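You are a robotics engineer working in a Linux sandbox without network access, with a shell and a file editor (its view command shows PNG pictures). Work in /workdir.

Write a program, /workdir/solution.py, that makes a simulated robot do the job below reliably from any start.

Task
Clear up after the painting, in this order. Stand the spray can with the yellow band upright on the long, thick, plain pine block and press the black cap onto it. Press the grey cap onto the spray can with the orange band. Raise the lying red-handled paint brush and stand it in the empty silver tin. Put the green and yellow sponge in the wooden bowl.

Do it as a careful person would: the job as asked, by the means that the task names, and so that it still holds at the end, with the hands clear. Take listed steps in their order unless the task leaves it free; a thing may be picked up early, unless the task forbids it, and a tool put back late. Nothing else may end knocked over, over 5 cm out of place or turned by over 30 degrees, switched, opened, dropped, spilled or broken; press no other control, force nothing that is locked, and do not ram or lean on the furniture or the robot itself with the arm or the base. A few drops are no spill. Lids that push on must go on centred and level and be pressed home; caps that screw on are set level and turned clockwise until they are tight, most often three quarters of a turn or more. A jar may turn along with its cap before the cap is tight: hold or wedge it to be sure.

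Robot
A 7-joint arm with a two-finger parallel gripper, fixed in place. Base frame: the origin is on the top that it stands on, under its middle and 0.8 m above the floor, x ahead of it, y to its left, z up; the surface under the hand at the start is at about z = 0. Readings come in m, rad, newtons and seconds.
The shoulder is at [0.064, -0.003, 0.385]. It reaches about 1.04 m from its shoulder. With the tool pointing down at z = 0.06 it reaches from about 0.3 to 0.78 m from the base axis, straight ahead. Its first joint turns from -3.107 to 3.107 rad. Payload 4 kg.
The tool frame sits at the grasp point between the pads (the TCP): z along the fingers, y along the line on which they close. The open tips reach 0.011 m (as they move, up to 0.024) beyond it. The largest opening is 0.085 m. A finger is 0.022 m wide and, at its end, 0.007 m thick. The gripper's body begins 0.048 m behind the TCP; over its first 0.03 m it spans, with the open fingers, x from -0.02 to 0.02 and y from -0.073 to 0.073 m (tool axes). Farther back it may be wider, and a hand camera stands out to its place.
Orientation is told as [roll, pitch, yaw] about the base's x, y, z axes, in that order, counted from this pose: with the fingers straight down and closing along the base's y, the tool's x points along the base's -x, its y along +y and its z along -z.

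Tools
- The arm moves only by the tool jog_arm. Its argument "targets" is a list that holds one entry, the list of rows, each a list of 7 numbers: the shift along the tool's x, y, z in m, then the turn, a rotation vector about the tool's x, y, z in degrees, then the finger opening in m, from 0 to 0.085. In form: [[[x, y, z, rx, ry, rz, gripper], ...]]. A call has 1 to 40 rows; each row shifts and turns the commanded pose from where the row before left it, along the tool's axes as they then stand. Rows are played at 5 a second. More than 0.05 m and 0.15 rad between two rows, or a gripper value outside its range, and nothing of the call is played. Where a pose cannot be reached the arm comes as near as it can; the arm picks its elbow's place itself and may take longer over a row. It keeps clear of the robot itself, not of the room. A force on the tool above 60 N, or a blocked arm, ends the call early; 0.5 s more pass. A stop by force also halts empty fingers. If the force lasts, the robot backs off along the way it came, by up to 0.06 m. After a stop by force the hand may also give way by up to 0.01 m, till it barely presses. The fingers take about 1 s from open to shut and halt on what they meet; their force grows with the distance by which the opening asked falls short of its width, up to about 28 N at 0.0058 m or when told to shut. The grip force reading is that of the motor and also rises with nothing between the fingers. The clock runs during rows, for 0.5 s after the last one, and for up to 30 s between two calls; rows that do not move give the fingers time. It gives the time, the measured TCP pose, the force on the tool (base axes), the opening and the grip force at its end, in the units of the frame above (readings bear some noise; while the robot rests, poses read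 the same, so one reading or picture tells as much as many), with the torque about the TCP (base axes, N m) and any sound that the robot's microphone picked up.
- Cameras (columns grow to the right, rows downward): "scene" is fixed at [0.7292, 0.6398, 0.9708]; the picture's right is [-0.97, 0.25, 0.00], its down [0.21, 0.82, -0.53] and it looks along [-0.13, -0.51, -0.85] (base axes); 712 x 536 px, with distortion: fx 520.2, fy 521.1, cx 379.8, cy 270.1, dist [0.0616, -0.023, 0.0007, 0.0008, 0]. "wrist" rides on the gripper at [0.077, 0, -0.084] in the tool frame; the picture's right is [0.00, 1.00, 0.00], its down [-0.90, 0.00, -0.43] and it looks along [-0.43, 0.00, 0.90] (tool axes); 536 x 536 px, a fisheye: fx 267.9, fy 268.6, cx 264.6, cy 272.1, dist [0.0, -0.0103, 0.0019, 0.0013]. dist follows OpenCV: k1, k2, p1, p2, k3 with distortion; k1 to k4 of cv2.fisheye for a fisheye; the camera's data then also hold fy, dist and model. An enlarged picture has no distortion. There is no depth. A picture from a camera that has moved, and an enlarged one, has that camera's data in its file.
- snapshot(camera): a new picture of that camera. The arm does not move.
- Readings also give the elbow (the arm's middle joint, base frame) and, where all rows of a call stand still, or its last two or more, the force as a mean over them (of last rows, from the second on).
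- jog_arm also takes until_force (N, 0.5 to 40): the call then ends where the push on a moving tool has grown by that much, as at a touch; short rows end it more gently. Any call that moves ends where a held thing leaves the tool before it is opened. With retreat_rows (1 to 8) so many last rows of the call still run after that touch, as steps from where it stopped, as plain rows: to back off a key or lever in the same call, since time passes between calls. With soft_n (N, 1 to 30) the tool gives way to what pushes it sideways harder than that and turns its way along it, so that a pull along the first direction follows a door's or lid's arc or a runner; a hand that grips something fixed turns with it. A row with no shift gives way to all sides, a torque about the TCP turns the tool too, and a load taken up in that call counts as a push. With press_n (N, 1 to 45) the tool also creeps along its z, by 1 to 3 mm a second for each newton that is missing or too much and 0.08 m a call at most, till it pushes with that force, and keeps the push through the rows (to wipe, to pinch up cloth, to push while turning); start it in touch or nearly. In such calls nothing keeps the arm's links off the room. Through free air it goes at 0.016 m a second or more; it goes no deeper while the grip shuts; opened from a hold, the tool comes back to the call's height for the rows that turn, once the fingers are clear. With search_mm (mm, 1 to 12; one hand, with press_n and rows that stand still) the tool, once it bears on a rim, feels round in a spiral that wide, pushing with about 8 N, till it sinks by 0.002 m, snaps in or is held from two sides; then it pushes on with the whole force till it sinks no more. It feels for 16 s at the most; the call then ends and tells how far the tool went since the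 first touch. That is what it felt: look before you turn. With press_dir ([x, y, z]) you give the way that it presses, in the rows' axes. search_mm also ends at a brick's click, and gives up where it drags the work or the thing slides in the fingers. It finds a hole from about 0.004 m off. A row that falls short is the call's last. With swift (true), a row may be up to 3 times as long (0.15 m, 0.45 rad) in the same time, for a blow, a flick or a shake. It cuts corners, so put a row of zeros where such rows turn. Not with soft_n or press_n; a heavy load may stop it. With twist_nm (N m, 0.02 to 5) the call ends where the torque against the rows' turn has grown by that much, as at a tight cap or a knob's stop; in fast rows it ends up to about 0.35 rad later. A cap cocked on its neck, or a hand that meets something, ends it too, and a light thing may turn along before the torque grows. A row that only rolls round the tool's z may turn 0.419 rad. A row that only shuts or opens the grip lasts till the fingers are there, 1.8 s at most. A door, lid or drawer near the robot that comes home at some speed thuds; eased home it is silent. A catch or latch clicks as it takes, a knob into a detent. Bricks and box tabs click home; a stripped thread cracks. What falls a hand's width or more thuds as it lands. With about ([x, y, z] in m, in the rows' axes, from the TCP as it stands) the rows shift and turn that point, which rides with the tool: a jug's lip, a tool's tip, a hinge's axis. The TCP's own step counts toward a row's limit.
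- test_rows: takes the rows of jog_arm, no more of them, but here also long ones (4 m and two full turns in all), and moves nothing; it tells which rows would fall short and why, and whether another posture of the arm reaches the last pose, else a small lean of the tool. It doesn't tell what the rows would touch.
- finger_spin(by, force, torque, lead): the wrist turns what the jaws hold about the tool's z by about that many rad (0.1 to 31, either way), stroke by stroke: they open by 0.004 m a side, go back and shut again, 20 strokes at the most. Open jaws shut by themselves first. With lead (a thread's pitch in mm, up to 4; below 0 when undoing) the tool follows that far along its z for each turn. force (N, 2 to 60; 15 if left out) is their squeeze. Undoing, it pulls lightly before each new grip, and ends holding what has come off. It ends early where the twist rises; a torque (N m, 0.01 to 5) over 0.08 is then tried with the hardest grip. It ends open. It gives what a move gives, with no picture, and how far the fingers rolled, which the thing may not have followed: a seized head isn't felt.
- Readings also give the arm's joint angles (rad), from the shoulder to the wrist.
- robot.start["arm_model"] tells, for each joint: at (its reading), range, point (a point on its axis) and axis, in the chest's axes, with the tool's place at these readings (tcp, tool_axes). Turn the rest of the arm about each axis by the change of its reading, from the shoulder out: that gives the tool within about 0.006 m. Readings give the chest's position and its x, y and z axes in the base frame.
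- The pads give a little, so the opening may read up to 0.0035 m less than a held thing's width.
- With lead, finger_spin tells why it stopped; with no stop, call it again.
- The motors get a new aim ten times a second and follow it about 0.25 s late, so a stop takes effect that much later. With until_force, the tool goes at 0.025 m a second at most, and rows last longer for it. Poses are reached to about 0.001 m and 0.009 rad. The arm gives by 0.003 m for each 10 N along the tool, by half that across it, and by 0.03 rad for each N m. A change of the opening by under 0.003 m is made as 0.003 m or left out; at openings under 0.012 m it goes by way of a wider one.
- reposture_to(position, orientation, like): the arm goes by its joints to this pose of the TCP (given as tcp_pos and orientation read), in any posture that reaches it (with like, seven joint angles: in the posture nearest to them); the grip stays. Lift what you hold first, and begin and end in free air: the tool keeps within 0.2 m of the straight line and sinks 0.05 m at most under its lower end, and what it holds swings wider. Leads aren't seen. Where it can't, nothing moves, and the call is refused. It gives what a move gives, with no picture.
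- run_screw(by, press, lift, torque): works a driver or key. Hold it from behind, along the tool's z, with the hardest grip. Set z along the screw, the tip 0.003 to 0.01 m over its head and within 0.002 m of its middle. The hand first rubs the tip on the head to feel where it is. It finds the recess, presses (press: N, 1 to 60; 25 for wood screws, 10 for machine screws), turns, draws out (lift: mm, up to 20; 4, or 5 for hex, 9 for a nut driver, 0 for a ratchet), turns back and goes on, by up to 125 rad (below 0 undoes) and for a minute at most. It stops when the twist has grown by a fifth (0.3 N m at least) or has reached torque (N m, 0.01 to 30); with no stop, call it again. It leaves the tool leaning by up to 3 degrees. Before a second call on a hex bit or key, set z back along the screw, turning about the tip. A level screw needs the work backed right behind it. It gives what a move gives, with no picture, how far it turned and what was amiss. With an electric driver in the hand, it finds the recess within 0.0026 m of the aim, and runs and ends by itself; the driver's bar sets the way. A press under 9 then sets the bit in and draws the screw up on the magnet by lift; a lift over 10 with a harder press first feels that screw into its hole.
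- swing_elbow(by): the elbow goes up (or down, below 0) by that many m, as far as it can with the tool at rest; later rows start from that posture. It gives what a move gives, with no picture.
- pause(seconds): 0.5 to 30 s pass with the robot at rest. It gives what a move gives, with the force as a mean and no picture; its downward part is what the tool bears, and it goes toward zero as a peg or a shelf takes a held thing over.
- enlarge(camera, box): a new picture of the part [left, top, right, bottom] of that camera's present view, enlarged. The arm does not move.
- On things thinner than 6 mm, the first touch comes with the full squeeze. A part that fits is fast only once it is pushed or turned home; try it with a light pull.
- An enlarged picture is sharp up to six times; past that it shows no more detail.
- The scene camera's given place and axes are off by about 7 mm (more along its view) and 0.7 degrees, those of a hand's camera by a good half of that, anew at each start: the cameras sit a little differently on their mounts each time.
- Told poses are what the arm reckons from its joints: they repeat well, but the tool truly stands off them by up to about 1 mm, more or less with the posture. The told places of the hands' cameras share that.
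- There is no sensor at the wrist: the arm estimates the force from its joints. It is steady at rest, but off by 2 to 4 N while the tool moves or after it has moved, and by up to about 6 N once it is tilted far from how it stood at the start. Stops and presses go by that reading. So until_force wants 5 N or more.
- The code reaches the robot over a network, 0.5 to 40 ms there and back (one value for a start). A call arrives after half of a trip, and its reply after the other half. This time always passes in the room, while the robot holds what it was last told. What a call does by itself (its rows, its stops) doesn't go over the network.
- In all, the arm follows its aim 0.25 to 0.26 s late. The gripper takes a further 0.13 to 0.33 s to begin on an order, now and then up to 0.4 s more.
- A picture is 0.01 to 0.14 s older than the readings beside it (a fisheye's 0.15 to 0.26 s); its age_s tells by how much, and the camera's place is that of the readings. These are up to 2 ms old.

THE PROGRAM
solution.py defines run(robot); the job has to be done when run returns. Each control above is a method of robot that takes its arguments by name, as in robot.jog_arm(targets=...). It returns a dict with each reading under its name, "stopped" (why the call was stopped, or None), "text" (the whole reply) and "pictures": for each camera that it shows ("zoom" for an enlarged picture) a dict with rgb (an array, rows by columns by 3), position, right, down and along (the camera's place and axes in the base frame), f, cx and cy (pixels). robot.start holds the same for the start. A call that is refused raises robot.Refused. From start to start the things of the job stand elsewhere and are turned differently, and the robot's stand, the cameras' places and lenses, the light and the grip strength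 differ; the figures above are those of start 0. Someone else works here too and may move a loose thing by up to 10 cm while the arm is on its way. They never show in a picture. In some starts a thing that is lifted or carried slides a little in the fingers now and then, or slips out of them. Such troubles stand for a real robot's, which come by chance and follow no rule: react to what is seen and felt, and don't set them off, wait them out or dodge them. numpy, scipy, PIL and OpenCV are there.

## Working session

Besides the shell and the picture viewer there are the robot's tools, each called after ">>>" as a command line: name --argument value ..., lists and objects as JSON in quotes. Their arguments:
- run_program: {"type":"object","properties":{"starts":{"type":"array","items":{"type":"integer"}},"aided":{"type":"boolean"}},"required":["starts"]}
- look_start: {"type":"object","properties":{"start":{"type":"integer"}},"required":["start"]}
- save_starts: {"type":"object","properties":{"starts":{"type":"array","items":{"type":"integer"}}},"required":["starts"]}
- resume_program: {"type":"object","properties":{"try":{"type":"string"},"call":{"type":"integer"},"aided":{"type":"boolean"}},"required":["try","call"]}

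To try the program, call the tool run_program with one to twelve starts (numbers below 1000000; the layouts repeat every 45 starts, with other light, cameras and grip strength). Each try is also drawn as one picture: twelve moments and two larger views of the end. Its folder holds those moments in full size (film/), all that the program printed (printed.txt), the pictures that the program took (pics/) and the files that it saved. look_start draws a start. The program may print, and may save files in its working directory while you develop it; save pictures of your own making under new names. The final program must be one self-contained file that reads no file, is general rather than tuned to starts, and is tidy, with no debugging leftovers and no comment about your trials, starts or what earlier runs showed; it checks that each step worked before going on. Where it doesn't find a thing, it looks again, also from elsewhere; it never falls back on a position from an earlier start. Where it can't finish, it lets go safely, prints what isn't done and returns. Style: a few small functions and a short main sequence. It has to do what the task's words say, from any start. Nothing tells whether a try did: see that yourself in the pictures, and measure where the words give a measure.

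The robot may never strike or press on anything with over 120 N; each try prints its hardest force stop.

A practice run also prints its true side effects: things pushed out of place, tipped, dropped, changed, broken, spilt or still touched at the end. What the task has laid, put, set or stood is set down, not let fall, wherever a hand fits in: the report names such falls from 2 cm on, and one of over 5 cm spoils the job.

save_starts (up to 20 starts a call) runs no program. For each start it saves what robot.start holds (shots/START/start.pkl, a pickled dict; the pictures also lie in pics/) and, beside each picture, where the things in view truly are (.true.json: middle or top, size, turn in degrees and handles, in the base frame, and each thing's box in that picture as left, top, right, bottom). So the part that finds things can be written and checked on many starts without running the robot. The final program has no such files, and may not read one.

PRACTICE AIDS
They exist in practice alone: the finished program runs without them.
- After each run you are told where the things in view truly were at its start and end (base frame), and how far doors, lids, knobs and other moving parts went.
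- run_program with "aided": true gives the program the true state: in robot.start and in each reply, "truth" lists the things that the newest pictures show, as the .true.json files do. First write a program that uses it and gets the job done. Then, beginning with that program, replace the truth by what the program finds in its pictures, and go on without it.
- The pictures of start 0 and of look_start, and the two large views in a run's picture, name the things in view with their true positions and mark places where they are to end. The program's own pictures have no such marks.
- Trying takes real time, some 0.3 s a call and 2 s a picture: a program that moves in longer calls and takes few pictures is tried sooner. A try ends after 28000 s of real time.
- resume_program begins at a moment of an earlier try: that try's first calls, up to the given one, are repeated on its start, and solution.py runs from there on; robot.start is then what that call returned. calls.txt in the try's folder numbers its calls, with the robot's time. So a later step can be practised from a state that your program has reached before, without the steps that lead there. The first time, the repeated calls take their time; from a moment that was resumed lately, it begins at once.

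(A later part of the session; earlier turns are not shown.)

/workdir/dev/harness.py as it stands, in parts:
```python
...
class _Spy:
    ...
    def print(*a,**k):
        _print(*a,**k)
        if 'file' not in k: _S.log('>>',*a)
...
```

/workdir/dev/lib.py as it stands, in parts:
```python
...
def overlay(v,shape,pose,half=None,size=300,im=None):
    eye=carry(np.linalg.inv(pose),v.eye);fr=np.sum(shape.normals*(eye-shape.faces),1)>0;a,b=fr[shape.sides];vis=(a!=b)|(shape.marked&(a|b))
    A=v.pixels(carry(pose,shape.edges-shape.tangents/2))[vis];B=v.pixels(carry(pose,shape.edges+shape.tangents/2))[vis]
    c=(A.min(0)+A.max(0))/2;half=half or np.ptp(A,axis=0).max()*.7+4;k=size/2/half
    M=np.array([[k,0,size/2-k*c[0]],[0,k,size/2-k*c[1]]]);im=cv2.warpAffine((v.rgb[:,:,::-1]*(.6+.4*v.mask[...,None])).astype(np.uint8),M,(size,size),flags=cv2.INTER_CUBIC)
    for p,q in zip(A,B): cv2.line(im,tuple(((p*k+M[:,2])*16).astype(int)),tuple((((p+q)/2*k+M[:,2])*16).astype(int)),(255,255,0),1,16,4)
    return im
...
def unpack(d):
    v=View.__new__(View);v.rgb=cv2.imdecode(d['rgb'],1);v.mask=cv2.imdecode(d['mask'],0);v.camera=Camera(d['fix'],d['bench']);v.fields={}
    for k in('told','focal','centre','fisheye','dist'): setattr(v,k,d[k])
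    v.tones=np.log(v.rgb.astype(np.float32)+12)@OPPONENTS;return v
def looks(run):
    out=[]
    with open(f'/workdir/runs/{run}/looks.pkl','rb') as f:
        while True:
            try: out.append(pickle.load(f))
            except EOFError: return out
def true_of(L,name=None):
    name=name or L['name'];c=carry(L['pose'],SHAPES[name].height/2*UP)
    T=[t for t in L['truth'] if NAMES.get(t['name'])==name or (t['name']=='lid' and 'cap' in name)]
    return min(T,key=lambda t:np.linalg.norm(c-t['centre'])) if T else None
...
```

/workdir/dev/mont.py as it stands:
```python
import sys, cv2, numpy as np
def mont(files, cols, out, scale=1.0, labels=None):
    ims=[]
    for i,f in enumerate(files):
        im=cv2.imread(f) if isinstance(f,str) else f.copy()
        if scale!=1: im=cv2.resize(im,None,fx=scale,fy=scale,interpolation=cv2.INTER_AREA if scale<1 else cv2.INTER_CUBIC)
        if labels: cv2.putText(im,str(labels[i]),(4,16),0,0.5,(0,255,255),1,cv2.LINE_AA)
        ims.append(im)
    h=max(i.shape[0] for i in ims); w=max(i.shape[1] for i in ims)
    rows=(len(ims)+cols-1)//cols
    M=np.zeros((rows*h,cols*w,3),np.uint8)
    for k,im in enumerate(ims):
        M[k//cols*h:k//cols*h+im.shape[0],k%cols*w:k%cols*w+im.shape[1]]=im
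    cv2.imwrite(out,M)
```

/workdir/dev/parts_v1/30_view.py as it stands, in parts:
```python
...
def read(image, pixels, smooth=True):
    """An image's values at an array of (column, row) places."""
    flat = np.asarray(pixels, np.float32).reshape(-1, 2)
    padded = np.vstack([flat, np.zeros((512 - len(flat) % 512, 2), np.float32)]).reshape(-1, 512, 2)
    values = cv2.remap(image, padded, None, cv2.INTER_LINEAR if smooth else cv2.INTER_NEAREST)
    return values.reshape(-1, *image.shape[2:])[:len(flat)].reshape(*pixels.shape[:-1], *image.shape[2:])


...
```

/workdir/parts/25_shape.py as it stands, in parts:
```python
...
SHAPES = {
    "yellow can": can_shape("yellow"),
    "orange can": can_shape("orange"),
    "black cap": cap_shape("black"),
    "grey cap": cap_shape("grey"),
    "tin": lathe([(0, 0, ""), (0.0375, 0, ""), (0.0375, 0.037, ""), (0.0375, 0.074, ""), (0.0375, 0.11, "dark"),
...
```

```bash
cd /workdir; cat parts/60_plan.py
```

```text
# ---------------------------------------------------------------- grips, seats and plans

# The straight drops with which the hand may come down to take each kind of thing, and to put it on its host.
RISES = {"can": ([0.1], [0.02]), "cap": ([0.06], [0.045]), "brush": ([0.04], [0.12]),
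         "sponge": ([0.05], [0.055, 0.035, 0.02])}
FAIR_PRICE = 4  # a plan that costs more is tried only when simpler ones have failed
# The opening with which the finger tips draw a flat thing over the bench, and where along it they may bear on it.
RAKES = {"sponge": (0.04, [0]), "brush": (0.0, [0.035, -0.01, 0.075, -0.075])}


@dataclass
class Grip:
    """A way to hold a thing: its price, the tool's pose in the thing's frame, the thing's width there, and the
    openings that take it, hold it and let it go."""
    price: float
    pose: np.ndarray
    width: float
    taking: float = OPEN
    holding: float = 0.0
    leaving: float = OPEN


def kind(name):
    return name.split()[-1]


def spins(count):
    return [frame(turn=angle * UP) for angle in np.arange(count) * 2 * np.pi / count]


def low_grip(x, tilt, opening, spare):
    """Tool pose over x whose finger tips, at this opening, are `spare` above the ground."""
    reach = tip_reach(opening)
    height = reach * np.cos(tilt) + 0.011 * abs(np.sin(tilt)) + spare
    return aim((x - (reach - 0.012) * np.sin(tilt), 0, height), 0, tilt)


def rests(name):
    """The ways in which a thing may lie on the bench: as it should, and as it may have fallen."""
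    height = SHAPES[name].height
    flipped = frame(height * UP, (np.pi, 0, 0))
    on_side = frame((-height / 2, 0, 0.033), (0, np.pi / 2, 0))
    on_edge = frame((0, height / 2, 0.031), (np.pi / 2, 0, 0))
    return [np.eye(4)] + {"can": [on_side], "cap": [on_side, flipped], "sponge": [flipped, on_edge]}.get(kind(name), [])


def grips_for(name):
    if kind(name) == "can":
        return [Grip(0.5 * abs(tilt - 1.2) + price, aim((-0.005, 0, 0.105), 0, tilt) @ roll, 0.066)
                for price, roll in zip((0, 0.8), spins(2)) for tilt in (1.2, 1.05, 1.4, 1.75, 2.05)]
    if kind(name) == "cap":
        return [Grip(min(4 * abs(tilt), 1.1) + 0.1 * abs(tilt), aim(0.026 * UP, 0, tilt) @ frame((0, 0, -0.005)), 0.066)
                for tilt in (0, 0.1, 0.25, 0.45, 0.8, -0.7, 1.1, -1.1, 2.3, -2.3, 2.05, 2.55, -2.55)]
    if name == "brush":
        return [Grip(0.6 * abs(tilt - 0.1) + 2.5 * abs(lean) + place_price + gap_price,
                     frame((0, 0, 0.008 + 0.012 * abs(lean)), (lean, 0, 0)) @ low_grip(x, tilt, width, -0.006) @ roll,
                     width, width + spare, 0, 0.07)
                for lean in (0, 0.3, -0.3) for place_price, x, width in ((0, -0.035, 0.024), (1, -0.08, 0.03))
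                for gap_price, spare in ((0, 0.031), (0.5, 0.014))
                for tilt in (0, 0.2, 0.4, -0.2, 0.6, -0.45, 0.8, -0.7) for roll in spins(2)]
    return [Grip(0.3 * tilt, np.linalg.inv(rest) @ low_grip(-0.018 * tilt, tilt, squeezed, 0.005) @ roll,
                 squeezed + 0.001, squeezed + 0.035, squeezed, squeezed + 0.023)
            for rest, squeezed in zip(rests(name), (0.045, 0.045, 0.022))
            for tilt in (0.5, 0.25, 0, 0.75, 1.0) for roll in spins(2)]


def seats_for(name):
    """The poses, each with a price, that a thing may end in, in the frame of what takes it."""
    if kind(name) == "can":
        seats = [(20 * abs(x), (x, 0, 0.038), np.eye(4)) for x in (0, 0.03, -0.03)]
    elif kind(name) == "cap":
        seats = [(0, (0, 0, 0.147), np.eye(4))]
    elif name == "brush":
        seats = [(0, (0, 0, 0.113), frame((-0.0085, 0, 0), (0, np.pi / 2, 0)))]
    else:
        seats = [(abs(tilt) + price, (0, 0, 0.018 + 0.03 * abs(tilt)), frame(turn=(0, tilt, 0)) @ rest)
                 for price, rest in zip((0, 0, 1), rests(name)) for tilt in (0, -0.25, 0.25, -0.5)]
    return [(price, frame(place) @ spin @ lean) for price, place, lean in seats for spin in spins(24)]


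def free_places(room, name):
    """Poses, each with a price, on bare stretches of the bench that are in easy reach and well off its edge."""
    arm, shape = room.arm, SHAPES[name]
    others = np.vstack([room.clutter.data] + [room.skin(other) for other in room.things if other != name])
    others = cKDTree(others[others[:, 2] < 0.3, :2])
    spots = [spot for spot in grid_of(0.8, 0.04) if 0.42 < arm.radius(spot) < 0.66]
    twins, goals = spins(shape.symmetry or 2), []
    for rank, rest in enumerate(rests(name)):
        footprint, places = thinned(carry(rest, shape.skin) * [1, 1, 0], 0.03), []
        turns = np.arange(12) * np.pi / 6 if not shape.symmetry else np.array([0, 0.6, -0.6])
        for spot, turn in itertools.product(spots, turns):
            pose = frame(spot, (arm.heading(spot) + turn) * UP)
            outline = carry(pose, footprint)
            margin = others.query(outline[:, :2])[0].min()
            if margin > 0.02 and room.bench.query(spot + 1.3 * (outline - spot))[0].max() < 0.03:
                off_bench = np.mean(room.bench.query(spot + grid_of(0.15, 0.05))[0] > 0.04)
                awkward = 2.5 * rank + 0.03 * abs(wrap(turn)) + 0.5 * abs(rest[0, 2] * np.cos(turn))
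                places.append((awkward + 1.5 * np.exp(-margin / 0.07) + 2 * off_bench, pose @ rest))
        goals += sorted(places, key=lambda place: place[0])[:48]
    return [(price, pose @ twin) for price, pose in goals for twin in twins]


def goals_for(room, name, host):
    """Where a thing may go: onto its host or, with none, onto the bench."""
    return [(price, room.things[host] @ seat) for price, seat in seats_for(name)] if host else free_places(room, name)


def way_to_put(room, name, held, grip, host, goals, joints, limit=np.inf):
    """The best way to one of the goals for a thing that is held so, with the arm now in this posture."""
    poses = [(price, goal @ np.linalg.inv(held)) for price, goal in goals]
    rises = RISES[kind(name)][1] if host else [0.02]
    return room.way_to(poses, rises, room.gauge(grip.leaving, name, held, host), limit, joints)


def grip_chooser(room, name, host):
    """A function that finds, for a pose of a thing, the grip and the way to take it that serve best to put it."""
    grips, goals = grips_for(name), goals_for(room, name, host)

    def put_after(grip, joints, limit):
        return way_to_put(room, name, np.linalg.inv(grip.pose), grip, host, goals, joints, limit)

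    @functools.cache
    def easiest_put(index):
        return put_after(grips[index], None, np.inf)

    def choose(pose, limit=np.inf):
        best = None
        for index, grip in enumerate(grips):
            poses = [(grip.price, pose @ spin @ grip.pose) for spin in spins(SHAPES[name].symmetry or 24)]
            way = room.way_to(poses, RISES[kind(name)][0], room.gauge(grip.taking, name), limit - 0.3)
            if way and easiest_put(index) and way.cost + easiest_put(index).cost < limit:
                if onward := put_after(grip, way.end, limit - way.cost):
                    best, limit = (grip, way), way.cost + onward.cost
        return best

    return choose


def way_to_lay(room, name, held, grip, joints):
    """The best way to lay a held thing on the bench, if possible so that it can go on to its host from there."""
    goals, choose, ways = free_places(room, name), grip_chooser(room, name, HOSTS[name]), []
    while len(ways) < 8 and (way := way_to_put(room, name, held, grip, None, goals, joints)):
        if choose(way.pose @ held, FAIR_PRICE):
            return way
        ways.append(way)
        goals = [goal for goal in goals if gap(goal[1], way.pose @ held)[0] > 0.06
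                 or goal[1][:3, 2] @ (way.pose @ held)[:3, 2] < 0.7]
    return ways[0] if ways else None


def plan_draw(room, name, choose, limit):
    """The way onto a flat thing and the shift that draws it to where it can be taken; None if there is none."""
    arm, pose, (opening, places) = room.arm, room.things[name], RAKES[name]
    middle = carry(pose, SHAPES[name].height / 2 * UP)
    presses = [(0.3 * tilt + 0.2 * rank, frame(middle * [1, 1, 2] + x * pose[:3, 0], (arm.heading(middle) + turn) * UP)
                @ low_grip(0, tilt, opening, -0.006))
               for rank, x in enumerate(places) for tilt in (0.3, 0.5, 0.7, 0.9, 1.1, 1.25)
               for turn in (0, 0.3, -0.3, 0.6, -0.6)]
    shifts = [shift for shift in sorted(grid_of(0.33, 0.04), key=np.linalg.norm)
              if arm.radius(middle + shift) < arm.radius(middle) - 0.3 * np.linalg.norm(shift)]
    helps = functools.cache(lambda index: choose(shifted(pose, shifts[index]), limit))
    gauge = room.gauge(opening, name)
    while way := room.way_to(presses, [0.03], gauge):
        drawing = room.gauge(opening, name, np.linalg.inv(way.pose) @ pose)
        needed = min(0.005, drawing([way.end])[0] - 0.002)
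        for index, shift in enumerate(shifts):
            path = arm.follow(way.end, shifted(way.pose, shift))
            lift = path and drawing(path).min() > needed and arm.follow(path[-1], shifted(way.pose, shift + 0.1 * UP))
            if lift and gauge(lift).min() > 0.01 and helps(index):
                return way, shift * (1 + 0.01 / np.linalg.norm(shift))
        presses = [press for press in presses if np.dot(gap(press[1], way.pose), (10, 1)) > 0.35]
    return None
```

```bash
cd /workdir; cat parts/70_look.py
```

```text
# ---------------------------------------------------------------- looking round

# Look-outs for the hand camera: heading from the scene's middle, radius, height, and the tool's own heading and tilt.
STATIONS = [(0.05, 0.4, 0.5, -1.3, 1.5), (0.1, 0.54, 0.49, 0, 1.2), (-0.15, 0.42, 0.4, -0.6, 0.35),
            (-0.55, 0.4, 0.42, -0.5, 0.45), (-0.4, 0.68, 0.3, 0, 0.9), (0, 0.7, 0.3, 0, 0.9), (0.4, 0.7, 0.3, 0, 0.8),
            (0.8, 0.66, 0.3, 0, 0.7), (0.3, 0.38, 0.4, 0.4, 0.25), (0.8, 0.38, 0.4, 0, 0.25)]
STEREO = [frame((-0.04, side, -0.019)) for side in (0.045, -0.045)]
# How far each kind of thing may settle on its host, along and about the base's axes.
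PLAY = {"can": [0.01, 0.01, 0, 0, 0, 0], "cap": [0.004, 0.004, 0.005, 0.08, 0.08, 0],
        "brush": [0.008, 0.008, 0.003, 0.12, 0.12, 0.3], "sponge": [0.008, 0.008, 0.005, 0.15, 0.15, 0.2]}
BRUSH_LEAN = frame((-0.024, 0, 0.003), (0, 0.43, 0))  # how the brush tips over against the tin's rim


def travel(hand, room, joints):
    route = room.route(hand.joints, joints, room.gauge(hand.opening))
    if not route:
        raise Trouble("no clear way for the arm")
    for posture in route:
        hand.swing(posture)


def visit(hand, room, pose, beside=()):
    """Take the empty hand to a pose if it is well clear there and at the steps `beside` it; tells whether it did."""
    postures = [room.arm.postures(pose @ step)[:1] for step in (np.eye(4), *beside)]
    gauge = room.gauge(hand.opening)
    is_clear = all(postures) and gauge(np.vstack(postures)).min() > 0.035
    route = is_clear and room.route(hand.joints, postures[0][0], gauge)
    for posture in route or ():
        hand.swing(posture)
    return bool(route)


def tour(hand, room):
    """Go round the look-outs, and yield the tool's pose at each."""
    for turn, radius, height, yaw, tilt in STATIONS:
        heading = room.arm.heading(room.middle) + turn
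        pose = aim(room.arm.polar(heading, radius, height), heading + yaw, tilt)
        try:
            if visit(hand, room, pose, STEREO):
                yield pose
        except Trouble as trouble:
            print(f"looking round: {trouble}")
            recover(hand, room)


def vantages(hand, room, middle):
    """Yield where the hand is, if that is near a spot, and then at up to three places that give a view of it."""
    if np.linalg.norm(hand.pose[:3, 3] - middle) < 0.3:
        yield
    poses = [aim(middle, room.arm.heading(middle) + turn, tilt) @ frame((0, 0, -distance))
             for turn in np.arange(-2, 2.1, 0.5) for tilt in (0.3, 0.6, 0.9, 1.15) for distance in (0.2, 0.3)]
    seen = [hand.pose]
    for pose in sorted(poses, key=lambda pose: np.dot(gap(pose, hand.pose), (3, 1))):
        is_new = len(seen) < 4 and all(gap(pose, other)[0] > 0.12 for other in seen)
        if is_new and room.is_mapped(pose[:3, 3]) and visit(hand, room, pose):
            seen.append(pose)
            yield


def open_spots(room, name, middle, radius):
    """Spots of the mapped bench round a middle that no other known thing covers."""
    spots = middle * [1, 1, 0] + grid_of(radius, 0.01)
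    others = [room.skin(other) for other in room.things if other != name and other not in room.unsure]
    others = np.vstack([stand_points(room.arm)] + [skin for skin in others if skin[:, 2].min() < 0.01])
    return spots[room.is_mapped(spots) & (cKDTree(others[:, :2]).query(spots[:, :2])[0] > 0.02)]


def clutter_points(room, view, cloud):
    """The stereo points of a view that are near enough to trust and don't belong to a known thing."""
    points = carry(view.pose, cloud)
    points = points[np.linalg.norm(cloud, axis=1) < np.where(points[:, 2] > 0.07, 0.9, 0.68)]
    for skin in map(room.skin, room.things):
        near = cKDTree(skin).query(points, distance_upper_bound=0.07)[0] < 0.07
        points = points[~near | (view.sample(view.past(skin).mask, points, False) > 0)]
    return points


def survey(hand, room):
    """Tour the look-outs, calibrate the cameras, map the obstacles and find the things."""
    views, clouds = [], []

    def remap():
        room.map(np.vstack([clutter_points(room, view, cloud) for view, cloud in zip(views, clouds)]))

    for pose in tour(hand, room):
        triple = hand.look(["wrist"])
        for step in STEREO:
            hand.jog(pose @ step)
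            triple += hand.look(["wrist"])
        views.append(triple[0])
        clouds.append(surface(*triple))
        remap()
    views += hand.look(["scene"])
    calibrate(views, room.middle)
    room.things = find_all(views, open_spots(room, None, room.middle, 0.75))
    room.unsure -= set(room.things)
    remap()


def guesses_on_bench(room, name, views, middle, radius):
    """Poses, with their scores, in which a thing may stand or lie round a middle; the best first."""
    spots = open_spots(room, name, middle, radius)
    guesses = [guess for rest in rests(name) for guess in search(SHAPES[name], rest, views, spots, 2)]
    return sorted(guesses, key=lambda guess: -guess[1])


def propped_up(shape, pose, views):
    """The best pose near one on the bench for a thing that has fallen onto another, with a score that doubts it."""
    pose, score = likeliest(refine(shape, shifted(pose, unit(views[0].eye - pose[:3, 3]) * nearer), views,
                                   [0.01, 0.01, 0.01, 0.12, 0.12, 0.1]) for nearer in (0.015, 0.045))
    return pose, score - 0.08 if carry(pose, shape.skin)[:, 2].min() > -0.004 else 0


def best_on_host(room, name, host, views):
    shape, seats = SHAPES[name], [seat for _, seat in seats_for(name)]
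    if name == "brush":
        shape, seats = HANDLE, seats + [spin @ BRUSH_LEAN @ seats[0] for spin in spins(48)]
    seats = room.things[host] @ np.array(seats)
    seats = seats[np.argsort(-likeness(shape, seats, views, 0.006))[:4]]
    return likeliest(refine(shape, seat, views, PLAY[kind(name)], doubt=0.02) for seat in seats)


def best_nearby(room, name, last, views):
    """The likeliest pose of a thing near its last one, with its score: on its host, as it was left, or fallen."""
    shape, host = SHAPES[name], HOSTS.get(name)
    pose, score = last, 0
    if host in room.things and np.linalg.norm((last - room.things[host])[:2, 3]) < 0.15:
        pose, score = best_on_host(room, name, host, views)
    if score > SURE:
        return pose, score
    stayed, there = slide(shape, last, views)
    guesses = [(pose, score), (stayed, there + 0.03), *guesses_on_bench(room, name, views, last[:3, 3], 0.2)]
    if likeliest(guesses)[1] < SURE:
        guesses += [propped_up(shape, guess, views) for guess, _ in guesses[2:4]]
    return likeliest(guesses)


def look_closely(hand, room, name, last):
    """Look for a thing near a pose, from several sides if need be; returns its likeliest pose and the score."""
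    views, pose, score = [], last, 0
    for _ in vantages(hand, room, carry(last, SHAPES[name].height / 2 * UP)):
        views += hand.look()
        pose, score = best_nearby(room, name, last, views)
        if score > FOUND:
            room.things[name] = pose
        is_expected = len(views) > 2 or gap(pose, last)[0] < 0.03
        if (score > SURE and is_expected) or (score > LIKELY and is_home(room, name, pose)):
            break
    return pose, score


def find_again(hand, room, name):
    """Look for a thing where it was last, and then all over the bench."""
    pose, score = look_closely(hand, room, name, room.things[name]) if name in room.things else (None, 0)
    if score < LIKELY and not (score > FOUND and is_home(room, name, pose)):
        views = [hand.look(["wrist"])[0] for _ in tour(hand, room)] + hand.look(["scene"])
        for guess, rough_score in guesses_on_bench(room, name, views, room.middle, 0.75)[:3]:
            if score < SURE and rough_score > 0.25:
                pose, score = likeliest([(pose, score), look_closely(hand, room, name, guess)])
    if score < FOUND:
        raise Trouble(f"the {name} is nowhere to be seen", weight=4)
    room.things[name] = pose
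    if name == "black cap" and abs(pose[2, 2]) > 0.99 and pose[2, 3] < 0.1:
        feel_cap(hand, room, name)
    room.unsure.discard(name)


def follow_load(hand, views):
    """Note how the thing in the hand has slid or swung between the pads; only a long one shows a swing well."""
    shape, tool = PINCHED_SPONGE if hand.load == "sponge" else SHAPES[hand.load], hand.pose
    is_long = kind(hand.load) in ("can", "brush")

    def rated(pose):
        change = np.dot(gap(pose @ np.linalg.inv(hand.held), tool), (33, 2 if is_long else 4))
        return pose, likeness(shape, pose[None], views, 0.0015)[0] - 0.12 * min(change, 1)

    def refined(swing, play):
        start = tool @ frame(turn=(0, swing, 0)) @ hand.held
        return refine(shape, start, views, [play, 0, play, 0, 12 * play, 0], tool, 0.03 if is_long else 0.1)[0]

    swings = np.arange(-0.45, 0.5, 0.15) if is_long else [0]
    pose, score = likeliest(map(rated, [refined(0, 0.016)] + [refined(swing, 0.004) for swing in swings]))
    if score > max(0.22, rated(tool @ hand.held)[1] + 0.015):
        hand.held = np.linalg.inv(tool) @ pose


def follow_thing(room, name, views):
    """Bring a resting thing's pose up to date; raises a Trouble if its place is in view but empty."""
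    shape, last = SHAPES[name], room.things[name]
    shown = [view.sample(view.mask, room.skin(name), False).mean() for view in views]
    pose, score = slide(shape, last, views)
    if score < SURE and max(shown) > 0.4:
        rest = shifted(last, -last[:3, 3] * [1, 1, 0])
        for other, likeness_there in search(shape, rest, views, open_spots(room, name, last[:3, 3], 0.14), 2)[:1]:
            if likeness_there > max(FOUND, score + 0.08):
                pose, score = other, likeness_there
    if score > FOUND and (shown[0] > 0.3 or gap(pose, last)[0] > 0.006):
        room.things[name] = pose
    if score < 0.22 and max(shown) > 0.7:
        room.unsure.add(name)
        raise Trouble(f"the {name} isn't where it was")


def watch(hand, room, name):
    """Look at what the hand holds and at the thing that it is heading for."""
    views = hand.look()
    hand.check()
    if hand.load:
        follow_load(hand, views)
        views = [view.past(carry(hand.pose @ hand.held, SHAPES[hand.load].skin)) for view in views]
    if name:
        follow_thing(room, name, views)
```

```bash
cd /workdir; cat parts/80_act.py parts/90_main.py
```

```text
# ---------------------------------------------------------------- handling

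def keep_watch(hand, room, target, way, wanted):
    """Look, and raise a Trouble if the tool's last pose as now known, `wanted()`, is no longer that of the way."""
    watch(hand, room, target)
    if np.any(np.greater(gap(wanted(), way.pose), (0.015, 0.2))):
        raise Trouble("things have moved", weight=0.5)


def close_in(hand, room, target, way, stops, wanted):
    """Go down a way, looking at the target and correcting the aim at each stop."""
    for stop in stops:
        for _ in range(3):
            goal = shifted(wanted(), stop)
            if hand.jog(goal, until_force=9) or gap(hand.pose, goal)[0] > 0.01:
                if not hand.load or hand.holds():
                    room.blocked.append(way.pose)
                raise Trouble(hand.reading["stopped"] or "the hand fell short")
            keep_watch(hand, room, target, way, wanted)
            if np.all(np.less(gap(hand.pose, shifted(wanted(), stop)), (0.003, 0.05))):
                break
        hand.trail.append(hand.pose)


def reach_for(hand, room, name, way, opening, stops):
    """Bring the empty hand down a way to a thing; returns the way's last pose, corrected for where the thing is."""
    relative = np.linalg.inv(room.things[name]) @ way.pose
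    travel(hand, room, way.top)
    hand.fingers(opening)
    close_in(hand, room, name, way, stops, lambda: room.things[name] @ relative)
    return room.things[name] @ relative


def feel_cap(hand, room, name):
    """Feel with the shut fingers which way up a standing cap is, as a dark one looks much the same either way."""
    middle = carry(room.things[name], SHAPES[name].height / 2 * UP)
    dips = [(tilt, aim(middle + 0.008 * UP, room.arm.heading(middle) + turn, tilt) @ frame((0, 0, -tip_reach(0))))
            for tilt in (0, 0.2, 0.4, 0.6) for turn in np.arange(8) * np.pi / 4]
    if way := room.way_to(dips, [0.035], room.gauge(0, name)):
        inside = reach_for(hand, room, name, way, 0, way.stops[:-1])
        hand.jog(inside, pace=0.002, until_force=6)
        if (gap(hand.pose, inside)[0] > 0.009) != (room.things[name][2, 2] > 0):
            room.things[name] = room.things[name] @ rests(name)[2]
        hand.back_out()


def take(hand, room, name, grip, way):
    reach_for(hand, room, name, way, grip.taking, way.stops)
    hand.fingers(grip.holding)
    if not hand.holds() or abs(hand.opening - grip.width) > 0.007:
        hand.fingers(grip.taking)
        room.unsure.add(name)
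        raise Trouble("the fingers missed it")
    hand.load, hand.held, hand.grip = name, np.linalg.inv(grip.pose), grip
    room.snapped.discard(name)
    hand.trail = [shifted(hand.pose, LOW * UP)]
    hand.back_out()
    watch(hand, room, None)


def draw(hand, room, name, way, shift):
    """Draw a flat thing over the bench under the finger tips."""
    hand.jog(reach_for(hand, room, name, way, RAKES[name][0], way.stops[:-1]), pace=0.002, until_force=7)
    hand.jog(shifted(hand.pose, shift), pace=0.007, until_force=18)
    room.things[name] = shifted(room.things[name], shift)
    room.unsure.add(name)
    hand.trail = [shifted(hand.pose, 0.1 * UP)]
    hand.back_out()


def fetch(hand, room, name, host, limit):
    """Take a thing with a grip that serves to put it on its host or, failing that, to lay it more handily."""
    choose = grip_chooser(room, name, host)
    if plan := choose(room.things[name], limit):
        take(hand, room, name, *plan)
    elif name in RAKES and (plan := plan_draw(room, name, choose, limit)):
        draw(hand, room, name, *plan)
    elif plan := grip_chooser(room, name, None)(room.things[name]):
        take(hand, room, name, *plan)
    else:
        room.unsure.add(name)
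        raise Trouble("no way to take it", weight=2)


def bring(hand, room, host, way, wanted):
    """Carry the load to the second stop of a way, with an eye on it and on the host."""
    gauge, load = room.gauge(hand.opening, hand.load, hand.held), carry(hand.held, SHAPES[hand.load].skin)
    route = room.low_route(hand.joints, way.second, gauge, load)
    if not route:
        room.blocked.append(way.pose)
        raise Trouble("no clear way for the arm")
    for left, posture in zip(range(len(route), 0, -1), route):
        hand.swing(posture)
        if left % 2 == 0:
            keep_watch(hand, room, host, way, wanted)
    hand.trail = [shifted(way.pose, way.stops[0])]


def press_home(hand):
    """Push the held cap down, a little at a time, until it snaps on; then ease off."""
    for _ in range(24):
        if "snap" in str(hand.reading.get("heard")) or hand.reading["ft_force"][2] > 48:
            break
        hand.jog(shifted(hand.pose, -0.0015 * UP))
    snapped = "snap" in str(hand.reading.get("heard"))
    hand.jog(shifted(hand.pose, max(hand.reading["ft_force"][2] - 3, 0) / 3300 * UP))
    if not snapped:
        raise Trouble("it didn't snap on", weight=2)


def let_go(hand, room, pose):
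    """Open the fingers on a thing that should now be at this pose, and back away."""
    room.things[hand.load] = pose
    room.unsure.add(hand.load)
    hand.load = hand.held = None
    hand.fingers(hand.grip.leaving)
    hand.back_out()


def put(hand, room, host, limit):
    """Set the held thing down on its host or, if there is no good way to that, on a free place of the bench."""
    name = hand.load
    way = host and way_to_put(room, name, hand.held, hand.grip, host, goals_for(room, name, host), hand.joints, limit)
    if not way:
        host, way = None, way_to_lay(room, name, hand.held, hand.grip, hand.joints)
    if not way:
        raise Trouble("no way to put it down", weight=4)
    seat = np.linalg.inv(room.things.get(host, np.eye(4))) @ way.pose @ hand.held

    def wanted():
        return room.things.get(host, np.eye(4)) @ seat @ np.linalg.inv(hand.held)

    bring(hand, room, host, way, wanted)
    close_in(hand, room, host, way, way.stops[1:-1], wanted)
    hand.jog(shifted(wanted(), -0.006 * UP), pace=0.0015, until_force=6)
    short, is_capping = gap(hand.pose, wanted())[0], host and kind(name) == "cap"
    if is_capping and hand.holds() and abs(short - 0.03) < 0.006:
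        hand.held = hand.held @ rests(name)[2]
        raise Trouble("it is upside down")
    if short > 0.02 or not hand.holds():
        raise Trouble("it didn't come down to its place")
    if is_capping:
        press_home(hand)
        room.snapped.add(name)
    let_go(hand, room, wanted() @ hand.held)


def note_loss(hand, room):
    """Mark a lost load, and its host if that is near, to be looked for, and plan to rise clear of them."""
    name, below = hand.load, hand.pose[:3, 3] * [1, 1, 0]
    if np.linalg.norm(room.things[HOSTS[name]][:2, 3] - below[:2]) < 0.15:
        room.unsure.add(HOSTS[name])
    room.things[name] = frame(below)
    room.unsure.add(name)
    hand.load = hand.held = None
    gauge = room.gauge(hand.opening, name)
    for rise in () if hand.trail and hand.trail[0][2, 3] > hand.pose[2, 3] + 0.04 else (0.12, 0.08, 0.04):
        path = room.arm.follow(hand.joints, shifted(hand.pose, rise * UP))
        if path and gauge(path).min() > 0.005:
            hand.trail = [shifted(hand.pose, rise * UP)]
            break


def recover(hand, room):
    """After a trouble: note a lost load, and get back into free air."""
    for _ in range(4):
        try:
            hand.reading = hand.robot.pause(seconds=1)
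            if hand.load and not hand.holds():
                note_loss(hand, room)
            hand.back_out()
            return
        except Trouble as trouble:
            print(f"backing out: {trouble}")
    hand.trail = []


# ---------------------------------------------------------------- the job

# Each thing with its host, in the order of the job.
HOSTS = {"yellow can": "block", "black cap": "yellow can", "grey cap": "orange can", "brush": "tin", "sponge": "bowl"}
# Where the middle of each kind of thing belongs in the frame of its host, and how far it may be off.
HOMES = {"can": ((0, 0, 0.128), (0.068, 0.015, 0.01)), "cap": ((0, 0, 0.173), (0.025, 0.025, 0.015)),
         "brush": ((0, 0, 0.11), (0.04, 0.04, 0.025)), "sponge": ((0, 0, 0.04), (0.04, 0.04, 0.025))}
TRIES = 12


def is_home(room, name, pose):
    """Whether a thing at this pose is on its host; a cap must also have snapped on."""
    if HOSTS.get(name) not in room.things or (kind(name) == "cap" and name not in room.snapped):
        return False
    middle = carry(np.linalg.inv(room.things[HOSTS[name]]) @ pose, SHAPES[name].height / 2 * UP)
    place, leeway = HOMES[kind(name)]
    return bool(np.all(np.abs(middle - place) < leeway))


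def steps_left(hand, room):
    """The things that haven't been seen on their hosts, in order."""
    return [name for name in HOSTS
            if name in room.unsure or name == hand.load or not is_home(room, name, room.things[name])]


def advance(hand, room, name, limit):
    """Do what comes next to get a thing onto its host; `limit` is the highest price that a plan may have."""
    host = HOSTS[name]
    if hand.load:
        put(hand, room, host if hand.load == name and host not in room.unsure else None, limit)
    elif host in room.unsure or name in room.unsure:
        find_again(hand, room, host if host in room.unsure else name)
    elif room.things[host][2, 2] < 0.9:
        raise Trouble(f"the {host} has fallen over", weight=TRIES)
    else:
        fetch(hand, room, name, host, limit)


def wind_up(hand, room):
    """Set down what the hand still holds, and tell what isn't done."""
    for _ in range(3):
        try:
            if hand.load:
                put(hand, room, None, np.inf)
        except Trouble as trouble:
            print(f"setting down: {trouble}")
            recover(hand, room)
    for name in steps_left(hand, room):
        print(f"not done: {name} to {HOSTS[name]}")


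def run(robot):
    hand = Hand(robot)
    room = Room(hand.arm, robot.start["pictures"]["scene"])
    survey(hand, room)
    tries = dict.fromkeys(HOSTS, 0.0)
    while name := next((name for name in steps_left(hand, room) if tries[name] < TRIES), None):
        try:
            advance(hand, room, name, FAIR_PRICE + 0.5 * tries[name])
            tries[name] += 0.2
        except Trouble as trouble:
            print(f"{name}: {trouble}")
            tries[name] += trouble.weight
            recover(hand, room)
    wind_up(hand, room)
```

```bash
cd /workdir; awk '/TAKE brush/{f=1} f{print} /LOST brush/{exit}' runs/023_start97/log.txt | cut -c1-220; ls runs/023_start97 runs/023_start97/film; sed -n 495,535p runs/023_start97/calls.txt | cut -c1-200; cat dev/harness.py
```

```text
[475 606s p161] TAKE brush grip [3] 1.71 [0.63 1.08 0.   1.48 0.63 0.33 0.99] [0.   0.   0.12]
[482 619s p163]   thing brush 0.66/0.66/0.58 shown 0.9/1.0 err [ 0.9  1.2 -0.5]
[486 622s p165]   thing brush 0.66/0.66/0.59 shown 0.8/1.0 err [ 0.7  1.4 -0.5]
[490 625s p167]   thing brush 0.64/0.63/0.58 shown 0.8/1.0 err [ 1.   1.4 -0.5]
[494 629s p169]   thing brush 0.61/0.58/0.56 shown 0.9/0.9 err [ 1.1  1.3 -0.5]
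[499 634s p171]   load brush 0.49/0.30/0.54 shown 0.3/1.0 err [-2.8 -1.3 -7.4] slid [ 3. 15.] -0.04 0.0101 37.8
[499 634s p171] BRING brush tin 1.18 [ 0.975 -0.014  0.149]
[504 640s p173]   load brush 0.42/0.26/0.46 shown 0.3/1.0 err [-1.   5.4 -8.5] slid [ 5. 16.] 0.0 0.0101 38.4
[504 640s p173]   thing tin 0.50/0.07/0.50 shown 0.0/1.0 err [ 2.3 -0.6  0. ]
[510 646s p175]   load brush 0.16/0.20/0.09 shown 0.3/1.0 err [ 3.6  8.4 -3.8] slid [ 5. 16.] 0.0 0.0101 38.0
[510 646s p175]   thing tin 0.54/0.50/0.50 shown 0.4/1.0 err [ 2.  -1.5  0. ]
[515 650s p177]   load brush 0.21/0.20/0.18 shown 0.3/1.0 err [7.4 7.8 1. ] slid [ 5. 16.] 0.0 0.0101 38.1
[515 650s p177]   thing tin 0.56/0.57/0.49 shown 0.4/1.0 err [ 2.8 -1.6  0. ]
[516 653s p177] PUT brush tin 1.18 [-0.    1.42  0.    1.06 -0.05 -0.75  0.03] [-0.14  0.01  0.15]
[520 654s p179]   load brush 0.20/0.15/0.21 shown 0.3/1.0 err [8.7 4.3 3.7] slid [ 5. 16.] 0.0 0.0101 38.3
[520 654s p179]   thing tin 0.45/0.06/0.47 shown 0.1/1.0 err [ 2.8 -1.6  0. ]
[524 660s p181]   load brush 0.26/0.20/0.25 shown 0.3/1.0 err [13.2  4.   5. ] slid [ 6. 19.] 0.04 0.0101 37.8
[524 660s p181]   thing tin 0.39/0.13/0.42 shown 0.2/1.0 err [ 2.8 -1.6  0. ]
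[528 664s p183]   load brush 0.24/0.17/0.25 shown 0.3/1.0 err [13.5  3.5  4.4] slid [ 6. 19.] 0.04 0.0101 37.7
[528 664s p183]   thing tin 0.37/0.11/0.41 shown 0.2/1.0 err [ 2.8 -1.6  0. ]
[529 667s p183] jog_arm STOP stopped in row 2: the held thing left the tool; the commanded pose is now the measured one HEARD None [-2.   0.8  0.3] [ 0.9708 -0.0153  0.2371] 0.0
[529 667s p183] >> brush: stopped in row 2: the held thing left the tool; the commanded pose is now the measured one
[529 667s p183] RECOVER [ 0.971 -0.015  0.237]
[530 668s p183] LOST brush [ 0.971 -0.015  0.237]
runs/023_start97:
calls.txt
film
film.png
log.txt
looks.pkl
pics
printed.txt
room.pkl
solution.py

runs/023_start97/film:
00_0s.png
01_458s.png
02_629s.png
03_798s.png
04_971s.png
05_1079s.png
06_1207s.png
07_1332s.png
08_1392s.png
09_1413s.png
10_1427s.png
11_1450s.png
495 631.0 s jog_arm
496 632.5 s jog_arm
497 633.5 s pause
498 633.5 s snapshot
499 633.5 s snapshot
500 637.4 s reposture_to
501 638.6 s reposture_to
502 639.6 s pause
503 639.6 s snapshot
504 639.7 s snapshot
505 641.9 s reposture_to
506 643.5 s reposture_to
507 645.0 s reposture_to
508 646.0 s pause
509 646.1 s snapshot
510 646.1 s snapshot
511 648.2 s reposture_to
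512 649.3 s reposture_to
513 650.3 s pause
514 650.3 s snapshot
515 650.3 s snapshot
516 652.6 s reposture_to
517 653.5 s jog_arm
518 654.5 s pause
519 654.5 s snapshot
520 654.6 s snapshot
521 658.9 s jog_arm
522 660.0 s pause
523 660.0 s snapshot
524 660.0 s snapshot
525 662.8 s jog_arm
526 663.8 s pause
527 663.8 s snapshot
528 663.8 s snapshot
529 666.6 s jog_arm
530 668.1 s pause
531 669.5 s jog_arm
532 671.8 s jog_arm
533 674.1 s jog_arm
534 676.2 s reposture_to
535 677.2 s pause


import pickle as _pk,time as _tm
_N={'black spray paint can':'yellow can','gray primer spray can':'orange can','pine offcut':'block','paint brush':'brush','brush tin':'tin','sponge':'sponge','wooden candy bowl':'bowl'}
class _Spy:
    def __init__(s,r): s.r=r;s.start=r.start;s.Refused=r.Refused;s.truth=[];s.n=0;s.t=0;s.f=open('log.txt','w');s.looks=[];s.pic=0;s.seen={}
    def log(s,*a): print(f'[{s.n} {s.t:.0f}s p{s.pic}]',*a,file=s.f,flush=True)
    def __getattr__(s,k):
        def f(**kw):
            try: v=getattr(s.r,k)(**kw)
            except s.Refused as e: s.log('REFUSED',k,np.round(kw.get('like',0),2),str(e)[:150]);raise
            s.n+=1;s.t=v.get('time',s.t)
            if k=='snapshot':
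                s.pic+=1
                if kw['camera']=='wrist': s.truth=[]
                s.truth=s.truth+(v.get('truth') or [])
            if v.get('stopped') or v.get('heard'): s.log(k,'STOP',v.get('stopped'),'HEARD',v.get('heard'),np.round(v['ft_force'],1),np.round(v['tcp_pos'],4),v['opening'])
            return v
        return f
def _err(name,pose):
    c=carry(pose,SHAPES[name].height/2*UP);T=[t for t in _S.truth if _N.get(t['name'])==name or (t['name']=='lid' and 'cap' in name)]
    if not T: return f'at {np.round(c,3)}'
    t=min(T,key=lambda t:np.linalg.norm(c-t['centre']));return f'err {np.round((c-t["centre"])*1e3,1)}'
def _wrap(n,before=None,after=None):
    f=globals()[n]
    def g(*a,**k):
        if before: before(*a,**k)
        r=f(*a,**k)
        if after: after(r,*a,**k)
        return r
    globals()[n]=g
def _pack(v): return dict(rgb=cv2.imencode('.png',v.rgb)[1],mask=cv2.imencode('.png',v.mask)[1],told=v.told,focal=v.focal,centre=v.centre,fisheye=v.fisheye,dist=v.dist,fix=v.camera.fix,bench=v.camera.bench)
def _keep(what,name,pose,views,**k):
    with open('looks.pkl','ab') as f: _pk.dump(dict(what=what,name=name,pose=pose,views=[_pack(v) for v in views],truth=_S.truth,tool=_H[0].pose,opening=_H[0].opening,n=_S.n,**k),f)
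_H=[];_G=[]
def _sc(name,pose,views): return '/'.join(f'{likeness(HANDLE if name=='brush' and abs(pose[2,0])>.8 and not _H[0].load else SHAPES[name],pose[None],V,0.0015)[0]:.2f}' for V in [views]+[[v] for v in views[-2:]])+' shown '+'/'.join(f'{v.sample(v.mask,carry(pose,SHAPES[name].skin),False).mean():.1f}' for v in views[-2:])
_wrap('follow_thing',lambda room,name,views:_keep('thing',name,room.things[name],views),lambda r,room,name,views:_S.log('  thing',name,_sc(name,room.things[name],views),_err(name,room.things[name])))
def _fl(r,hand,views):
    d=hand.held@hand.grip.pose;_S.log('  load',hand.load,_sc(hand.load,hand.pose@hand.held,views),_err(hand.load,hand.pose@hand.held),'slid',np.round(d[[0,2],3]*1e3),round(turn_of(d)[1],2),round(hand.opening,4),hand.reading['grasp_force'])
_wrap('follow_load',lambda hand,views:_keep('load',hand.load,hand.pose@hand.held,views),_fl)
_look=Hand.look
def _lk(s,*a):
    v=_look(s,*a);_G[:]=(_G+v)[-2:];return v
Hand.look=_lk
def _fa(r,hand,room,name): _keep('again',name,room.things[name],_G);_S.log('found',name,_sc(name,room.things[name],_G),_err(name,room.things[name]),np.round(room.things[name][2,:3],2))
_wrap('find_again',lambda hand,room,name:_S.log('find_again',name),_fa)
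_wrap('best_nearby',None,lambda r,room,name,last,views:(_keep('near',name,last,views[-2:],result=r,things=dict(room.things),k=len(views)),_S.log('  near',name,round(r[1],2),_err(name,r[0]),np.round(r[0][2,:3],2))))
_wrap('feel_cap',None,lambda r,hand,room,name:_S.log('FELT',np.round(room.things[name][2,:3],2)))
_wrap('take',lambda hand,room,name,grip,way:_S.log('TAKE',name,'grip',[i for i,x in enumerate(grips_for(name)) if np.allclose(x.pose,grip.pose)],round(way.cost,2),np.round(way.end,2),np.round(way.stops[0],2)))
_wrap('draw',lambda hand,room,name,way,shift:_S.log('DRAW',np.round(shift,2)))
_wrap('close_in',lambda hand,room,target,way,stops,wanted:hand.load and _S.log('PUT',hand.load,target,round(way.cost,2),np.round(way.end,2),np.round(way.stops[0],2)))
_wrap('let_go',lambda hand,room,pose:_S.log('let go',np.round(hand.pose[:3,3],4),np.round(hand.reading['ft_force'],1),hand.opening,np.round((hand.pose@hand.held)[:3,3],4)))
_wrap('bring',lambda hand,room,host,way,wanted:_S.log('BRING',hand.load,host,round(way.cost,2),np.round(way.pose[:3,3],3)))
_wrap('note_loss',lambda hand,room:_S.log('LOST',hand.load,np.round(hand.pose[:3,3],3)))
_wrap('recover',lambda hand,room:_S.log('RECOVER',np.round(hand.pose[:3,3],3)))
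_wrap('visit',None,lambda r,hand,room,pose,beside=():beside and not r and _S.log('skipped station',np.round(pose[:3,3],2)))
def _sv(r,hand,room):
    _S.log('survey',{n:np.round(p[:2,3],3).tolist() for n,p in room.things.items()},room.unsure,f'cpu {_tm.process_time():.0f}')
    _pk.dump(dict(things=room.things,clutter=room.clutter.data,bench=room.bench.data,cams={k:(c.fix,c.bench) for k,c in hand.cameras.items()},start={k:v for k,v in _S.start.items() if k!='pictures'},middle=room.middle),open('room.pkl','wb'))
_wrap('survey',lambda hand,room:_H.append(hand),_sv)
_wrap('calibrate',None,lambda r,views,middle:_keep('survey',None,middle,views))
_run=run;_print=print
def run(robot):
    global _S,print
    _S=_Spy(robot)
    def print(*a,**k):
        _print(*a,**k)
        if 'file' not in k: _S.log('>>',*a)
    _run(_S);_S.log('end',f'cpu {_tm.process_time():.0f}')
```

```bash
cd /workdir; cat dev/lib.py; cat dev/tr.py
```

```text
import glob,sys,pickle,json,time
sys.path.insert(0,'/workdir/dev')
from mont import mont
for _f in sorted(glob.glob('/workdir/parts/[0-9]*.py')): exec(compile(open(_f).read(),_f,'exec'))
np.set_printoptions(precision=3,suppress=True,linewidth=200)
def start(s): return pickle.load(open(f'/workdir/shots/{s}/start.pkl','rb'))
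def loadpic(f):
    p=json.load(open(f[:-4]+'.json')); p['rgb']=cv2.imread(f)[:,:,::-1].copy(); return p
def plotcloud(P,yaw=-45,out='view/a.png',rng=(-.4,1.1,-.5,1.3),S=600,extra=None):
    Q=P@Rotation.from_euler('z',yaw,degrees=True).as_matrix()
    def draw(u,v,w,sel,rng):
        im=np.zeros((int((rng[3]-rng[2])*S),int((rng[1]-rng[0])*S),3),np.uint8)
        x=((u-rng[0])*S).astype(int);y=((rng[3]-v)*S).astype(int);ok=sel&(x>=0)&(y>=0)&(x<im.shape[1])&(y<im.shape[0])
        o=np.argsort(w[ok]);col=cv2.applyColorMap(np.clip(np.sqrt(np.clip(Q[ok,2][o],0,1)/0.7)*255+10,0,255).astype(np.uint8),cv2.COLORMAP_TURBO)[:,0]
        im[y[ok][o],x[ok][o]]=col
        for g in np.arange(-1,1.5,.1):
            xx=int((g-rng[0])*S);yy=int((rng[3]-g)*S)
            if 0<=xx<im.shape[1]: im[::6,xx]=120;cv2.putText(im,f'{g:.1f}',(xx,12),0,.4,(255,255,255))
            if 0<=yy<im.shape[0]: im[yy,::6]=120;cv2.putText(im,f'{g:.1f}',(0,yy),0,.4,(255,255,255))
        return im
    a=draw(Q[:,0],Q[:,1],Q[:,2],Q[:,2]>-.05,rng);b=draw(Q[:,0],Q[:,2],Q[:,1],(Q[:,1]<1.1)&(Q[:,1]>.25),(rng[0],rng[1],-.1,1.1))
    mont([a,b],2,out)
import os
def surveys():
    out={}
    for f in sorted(glob.glob('/workdir/runs/*/survey.pkl')):
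        n=f.split('/')[-2]
        if int(n[:3])>=15 or n=='012_start1': out[int(n.split('start')[1])]=f
    return out
NAMES={'black spray paint can':'yellow can','gray primer spray can':'orange can','pine offcut':'block','paint brush':'brush','brush tin':'tin','sponge':'sponge','wooden candy bowl':'bowl'}
def truths(D):
    T={};lids=[]
    for d in [x for t in D['tri'] for x in t]+D['scenes']:
        for t in d['truth'] or []:
            if t['name'] in NAMES:
                yaw=np.radians(t.get('yaw',0))
                if t['name']=='sponge':
                    c=np.array(t['corners'])[:,:2];e=max((c[1]-c[0],c[2]-c[1]),key=np.linalg.norm);yaw=np.arctan2(e[1],e[0])
                T[NAMES[t['name']]]=np.array([*t['centre'][:2],yaw])
            if t['name']=='lid' and not any(np.hypot(*(np.array(t['centre'][:2])-l))<.02 for l in lids): lids.append(np.array(t['centre'][:2]))
    if len(lids)==2:
        b=T['block'][:2];lids.sort(key=lambda l:np.linalg.norm(l-b));T['black cap']=np.r_[lids[0],0];T['grey cap']=np.r_[lids[1],0]
    return T
def load(s,recal=False):
    f=surveys()[s];D=pickle.load(open(f,'rb'));arm=Arm(D['start']);sc=D['start']['pictures']['scene']
    mid=sc['position']-sc['along']*sc['position'][2]/sc['along'][2]
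    cams={k:Camera(np.eye(4),np.zeros(3)) for k in('wrist','scene')}
    mk=lambda d:View(d['pic'],cams[d['cam']],arm.balls(d['q'],hand_balls(OPEN)))
    if recal or not os.path.exists(f+'.cal'):
        calibrate([mk(t[0]) for t in D['tri']]+[mk(d) for d in D['scenes'][-1:]],mid);pickle.dump({k:(c.fix,c.bench) for k,c in cams.items()},open(f+'.cal','wb'))
    cams={k:Camera(*v) for k,v in pickle.load(open(f+'.cal','rb')).items()}
    D.update(arm=arm,cams=cams,mid=mid,V=[[mk(d) for d in t] for t in D['tri']],S=[mk(d) for d in D['scenes']],T=truths(D))
    return D
def overlay(v,shape,pose,half=None,size=300,im=None):
    eye=carry(np.linalg.inv(pose),v.eye);fr=np.sum(shape.normals*(eye-shape.faces),1)>0;a,b=fr[shape.sides];vis=(a!=b)|(shape.marked&(a|b))
    A=v.pixels(carry(pose,shape.edges-shape.tangents/2))[vis];B=v.pixels(carry(pose,shape.edges+shape.tangents/2))[vis]
    c=(A.min(0)+A.max(0))/2;half=half or np.ptp(A,axis=0).max()*.7+4;k=size/2/half
    M=np.array([[k,0,size/2-k*c[0]],[0,k,size/2-k*c[1]]]);im=cv2.warpAffine((v.rgb[:,:,::-1]*(.6+.4*v.mask[...,None])).astype(np.uint8),M,(size,size),flags=cv2.INTER_CUBIC)
    for p,q in zip(A,B): cv2.line(im,tuple(((p*k+M[:,2])*16).astype(int)),tuple((((p+q)/2*k+M[:,2])*16).astype(int)),(255,255,0),1,16,4)
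    return im
def cloud(s):
    f=surveys()[s]+'.cloud'
    if not os.path.exists(f):
        D=load(s);P=[]
        for t in D['V']:
            p=carry(t[0].pose,surface(*t));P.append((p,np.linalg.norm(p-t[0].eye,axis=1)))
        pickle.dump((P,D['T']),open(f,'wb'))
    return pickle.load(open(f,'rb'))
def unpack(d):
    v=View.__new__(View);v.rgb=cv2.imdecode(d['rgb'],1);v.mask=cv2.imdecode(d['mask'],0);v.camera=Camera(d['fix'],d['bench']);v.fields={}
    for k in('told','focal','centre','fisheye','dist'): setattr(v,k,d[k])
    v.tones=np.log(v.rgb.astype(np.float32)+12)@OPPONENTS;return v
def looks(run):
    out=[]
    with open(f'/workdir/runs/{run}/looks.pkl','rb') as f:
        while True:
            try: out.append(pickle.load(f))
            except EOFError: return out
def true_of(L,name=None):
    name=name or L['name'];c=carry(L['pose'],SHAPES[name].height/2*UP)
    T=[t for t in L['truth'] if NAMES.get(t['name'])==name or (t['name']=='lid' and 'cap' in name)]
    return min(T,key=lambda t:np.linalg.norm(c-t['centre'])) if T else None
def room_of(run):
    D=pickle.load(open(f'/workdir/runs/{run}/room.pkl','rb'));arm=Arm(D['start']);room=Room.__new__(Room)
    room.snapped=set();room.arm,room.things,room.unsure,room.blocked,room.middle=arm,D['things'],set(),[],D['middle'];room.clutter=cKDTree(D['clutter']);room.bench=cKDTree(D['bench']);return room,D
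def picviews(run,idx,opening=OPEN):
    """views from the pics folder (wrist pose gives the posture)"""
    room,D=room_of(run);cams={k:Camera(*v) for k,v in D['cams'].items()};arm=room.arm
    F={int(os.path.basename(f).split('_')[0]):f for f in glob.glob(f'/workdir/runs/{run}/pics/*.png')};out=[];balls=np.zeros((0,4))
    for i in idx:
        p=loadpic(F[i]);cam='wrist' if 'wrist' in F[i] else 'scene'
        if cam=='wrist':
            told=frame(p['position'],turn_of(np.c_[p['right'],p['down'],p['along']]))
            tool=told@np.linalg.inv(frame((0.077,0,-0.084),turn_of(np.c_[[0,1,0],[-0.9026,0,-0.4305],[-0.4305,0,0.9026]])))
            q=arm.postures(tool);hb=hand_balls(opening);balls=arm.balls(q[0],hb) if q else np.c_[carry(tool,hb[:,:3]),hb[:,3]]
        out.append(View(p,cams[cam],balls))
    return out
exec(open('/workdir/dev/lib.py').read())
run=sys.argv[1];last={}
for L in looks(run):
    for t in L['truth']:
        if t['name'] in sys.argv[2:]:
            c=np.array(t['centre'])
            if t['name'] not in last or np.linalg.norm(c-last[t['name']])>0.0012: print(L['n'],L['what'],L['name'],t['name'],c,np.round(L['tool'][:3,3],3));last[t['name']]=c
```

```bash
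cd /workdir; cat > dev/v97.py <<'E'
exec(open('/workdir/dev/lib.py').read())
Ls=[L for L in looks(sys.argv[1]) if L['what']=='load' and L['name']==sys.argv[2]]
ims=[]
for L in Ls[:8]:
    V=[unpack(v) for v in L['views']]
    t=true_of(L);print(L['n'],{k:(np.round(v,3).tolist() if not isinstance(v,str) else v) for k,v in t.items() if k in('centre','yaw','tilt','up','axis','size')},np.round(L['tool'][:3,3],3), [ (x['name'],np.round(x['centre'],3).tolist(),x.get('yaw')) for x in L['truth'] if x['name']=='brush tin'][:1])
    ims+=[overlay(v,SHAPES[L['name']],L['pose'],size=380) for v in V]
print(t)
mont(ims,4,'view/a.png')
E
python3 dev/v97.py 023_start97 brush
```

```text
499 {'centre': [0.641, 0.305, 0.036], 'size': [0.22, 0.051, 0.017], 'yaw': -51.0, 'tilt': 51} [0.607 0.327 0.064] [('brush tin', [1.01, -0.014, 0.055], -31.0)]
504 {'centre': [0.729, 0.278, 0.07], 'size': [0.22, 0.051, 0.017], 'yaw': -66.0, 'tilt': 37} [0.698 0.3   0.103] [('brush tin', [1.01, -0.014, 0.055], -31.0)]
510 {'centre': [0.836, 0.162, 0.123], 'size': [0.22, 0.051, 0.017], 'yaw': -87.0, 'tilt': 44} [0.807 0.177 0.161] [('brush tin', [1.01, -0.014, 0.055], -31.0)]
515 {'centre': [0.919, 0.076, 0.143], 'size': [0.22, 0.051, 0.017], 'yaw': -99.0, 'tilt': 70} [0.889 0.085 0.182] [('brush tin', [1.01, -0.014, 0.055], -31.0)]
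520 {'centre': [0.937, -0.016, 0.246], 'size': [0.22, 0.051, 0.017], 'yaw': -155.0, 'tilt': 89} [ 0.906 -0.011  0.285] [('brush tin', [1.01, -0.014, 0.055], -31.0)]
524 {'centre': [1.005, -0.02, 0.23], 'size': [0.22, 0.051, 0.017], 'yaw': -151.0, 'tilt': 88} [ 0.974 -0.016  0.269] [('brush tin', [1.01, -0.014, 0.055], -31.0)]
528 {'centre': [1.001, -0.02, 0.228], 'size': [0.22, 0.051, 0.017], 'yaw': -170.0, 'tilt': 88} [ 0.972 -0.016  0.268] [('brush tin', [1.01, -0.014, 0.055], -31.0)]
{'name': 'paint brush', 'centre': [1.001, -0.02, 0.228], 'size': [0.22, 0.051, 0.017], 'yaw': -170.0, 'tilt': 88, 'foot_top_z': [0.116, 0.339], 'handles': [[1.006, -0.019, 0.292]]}
```

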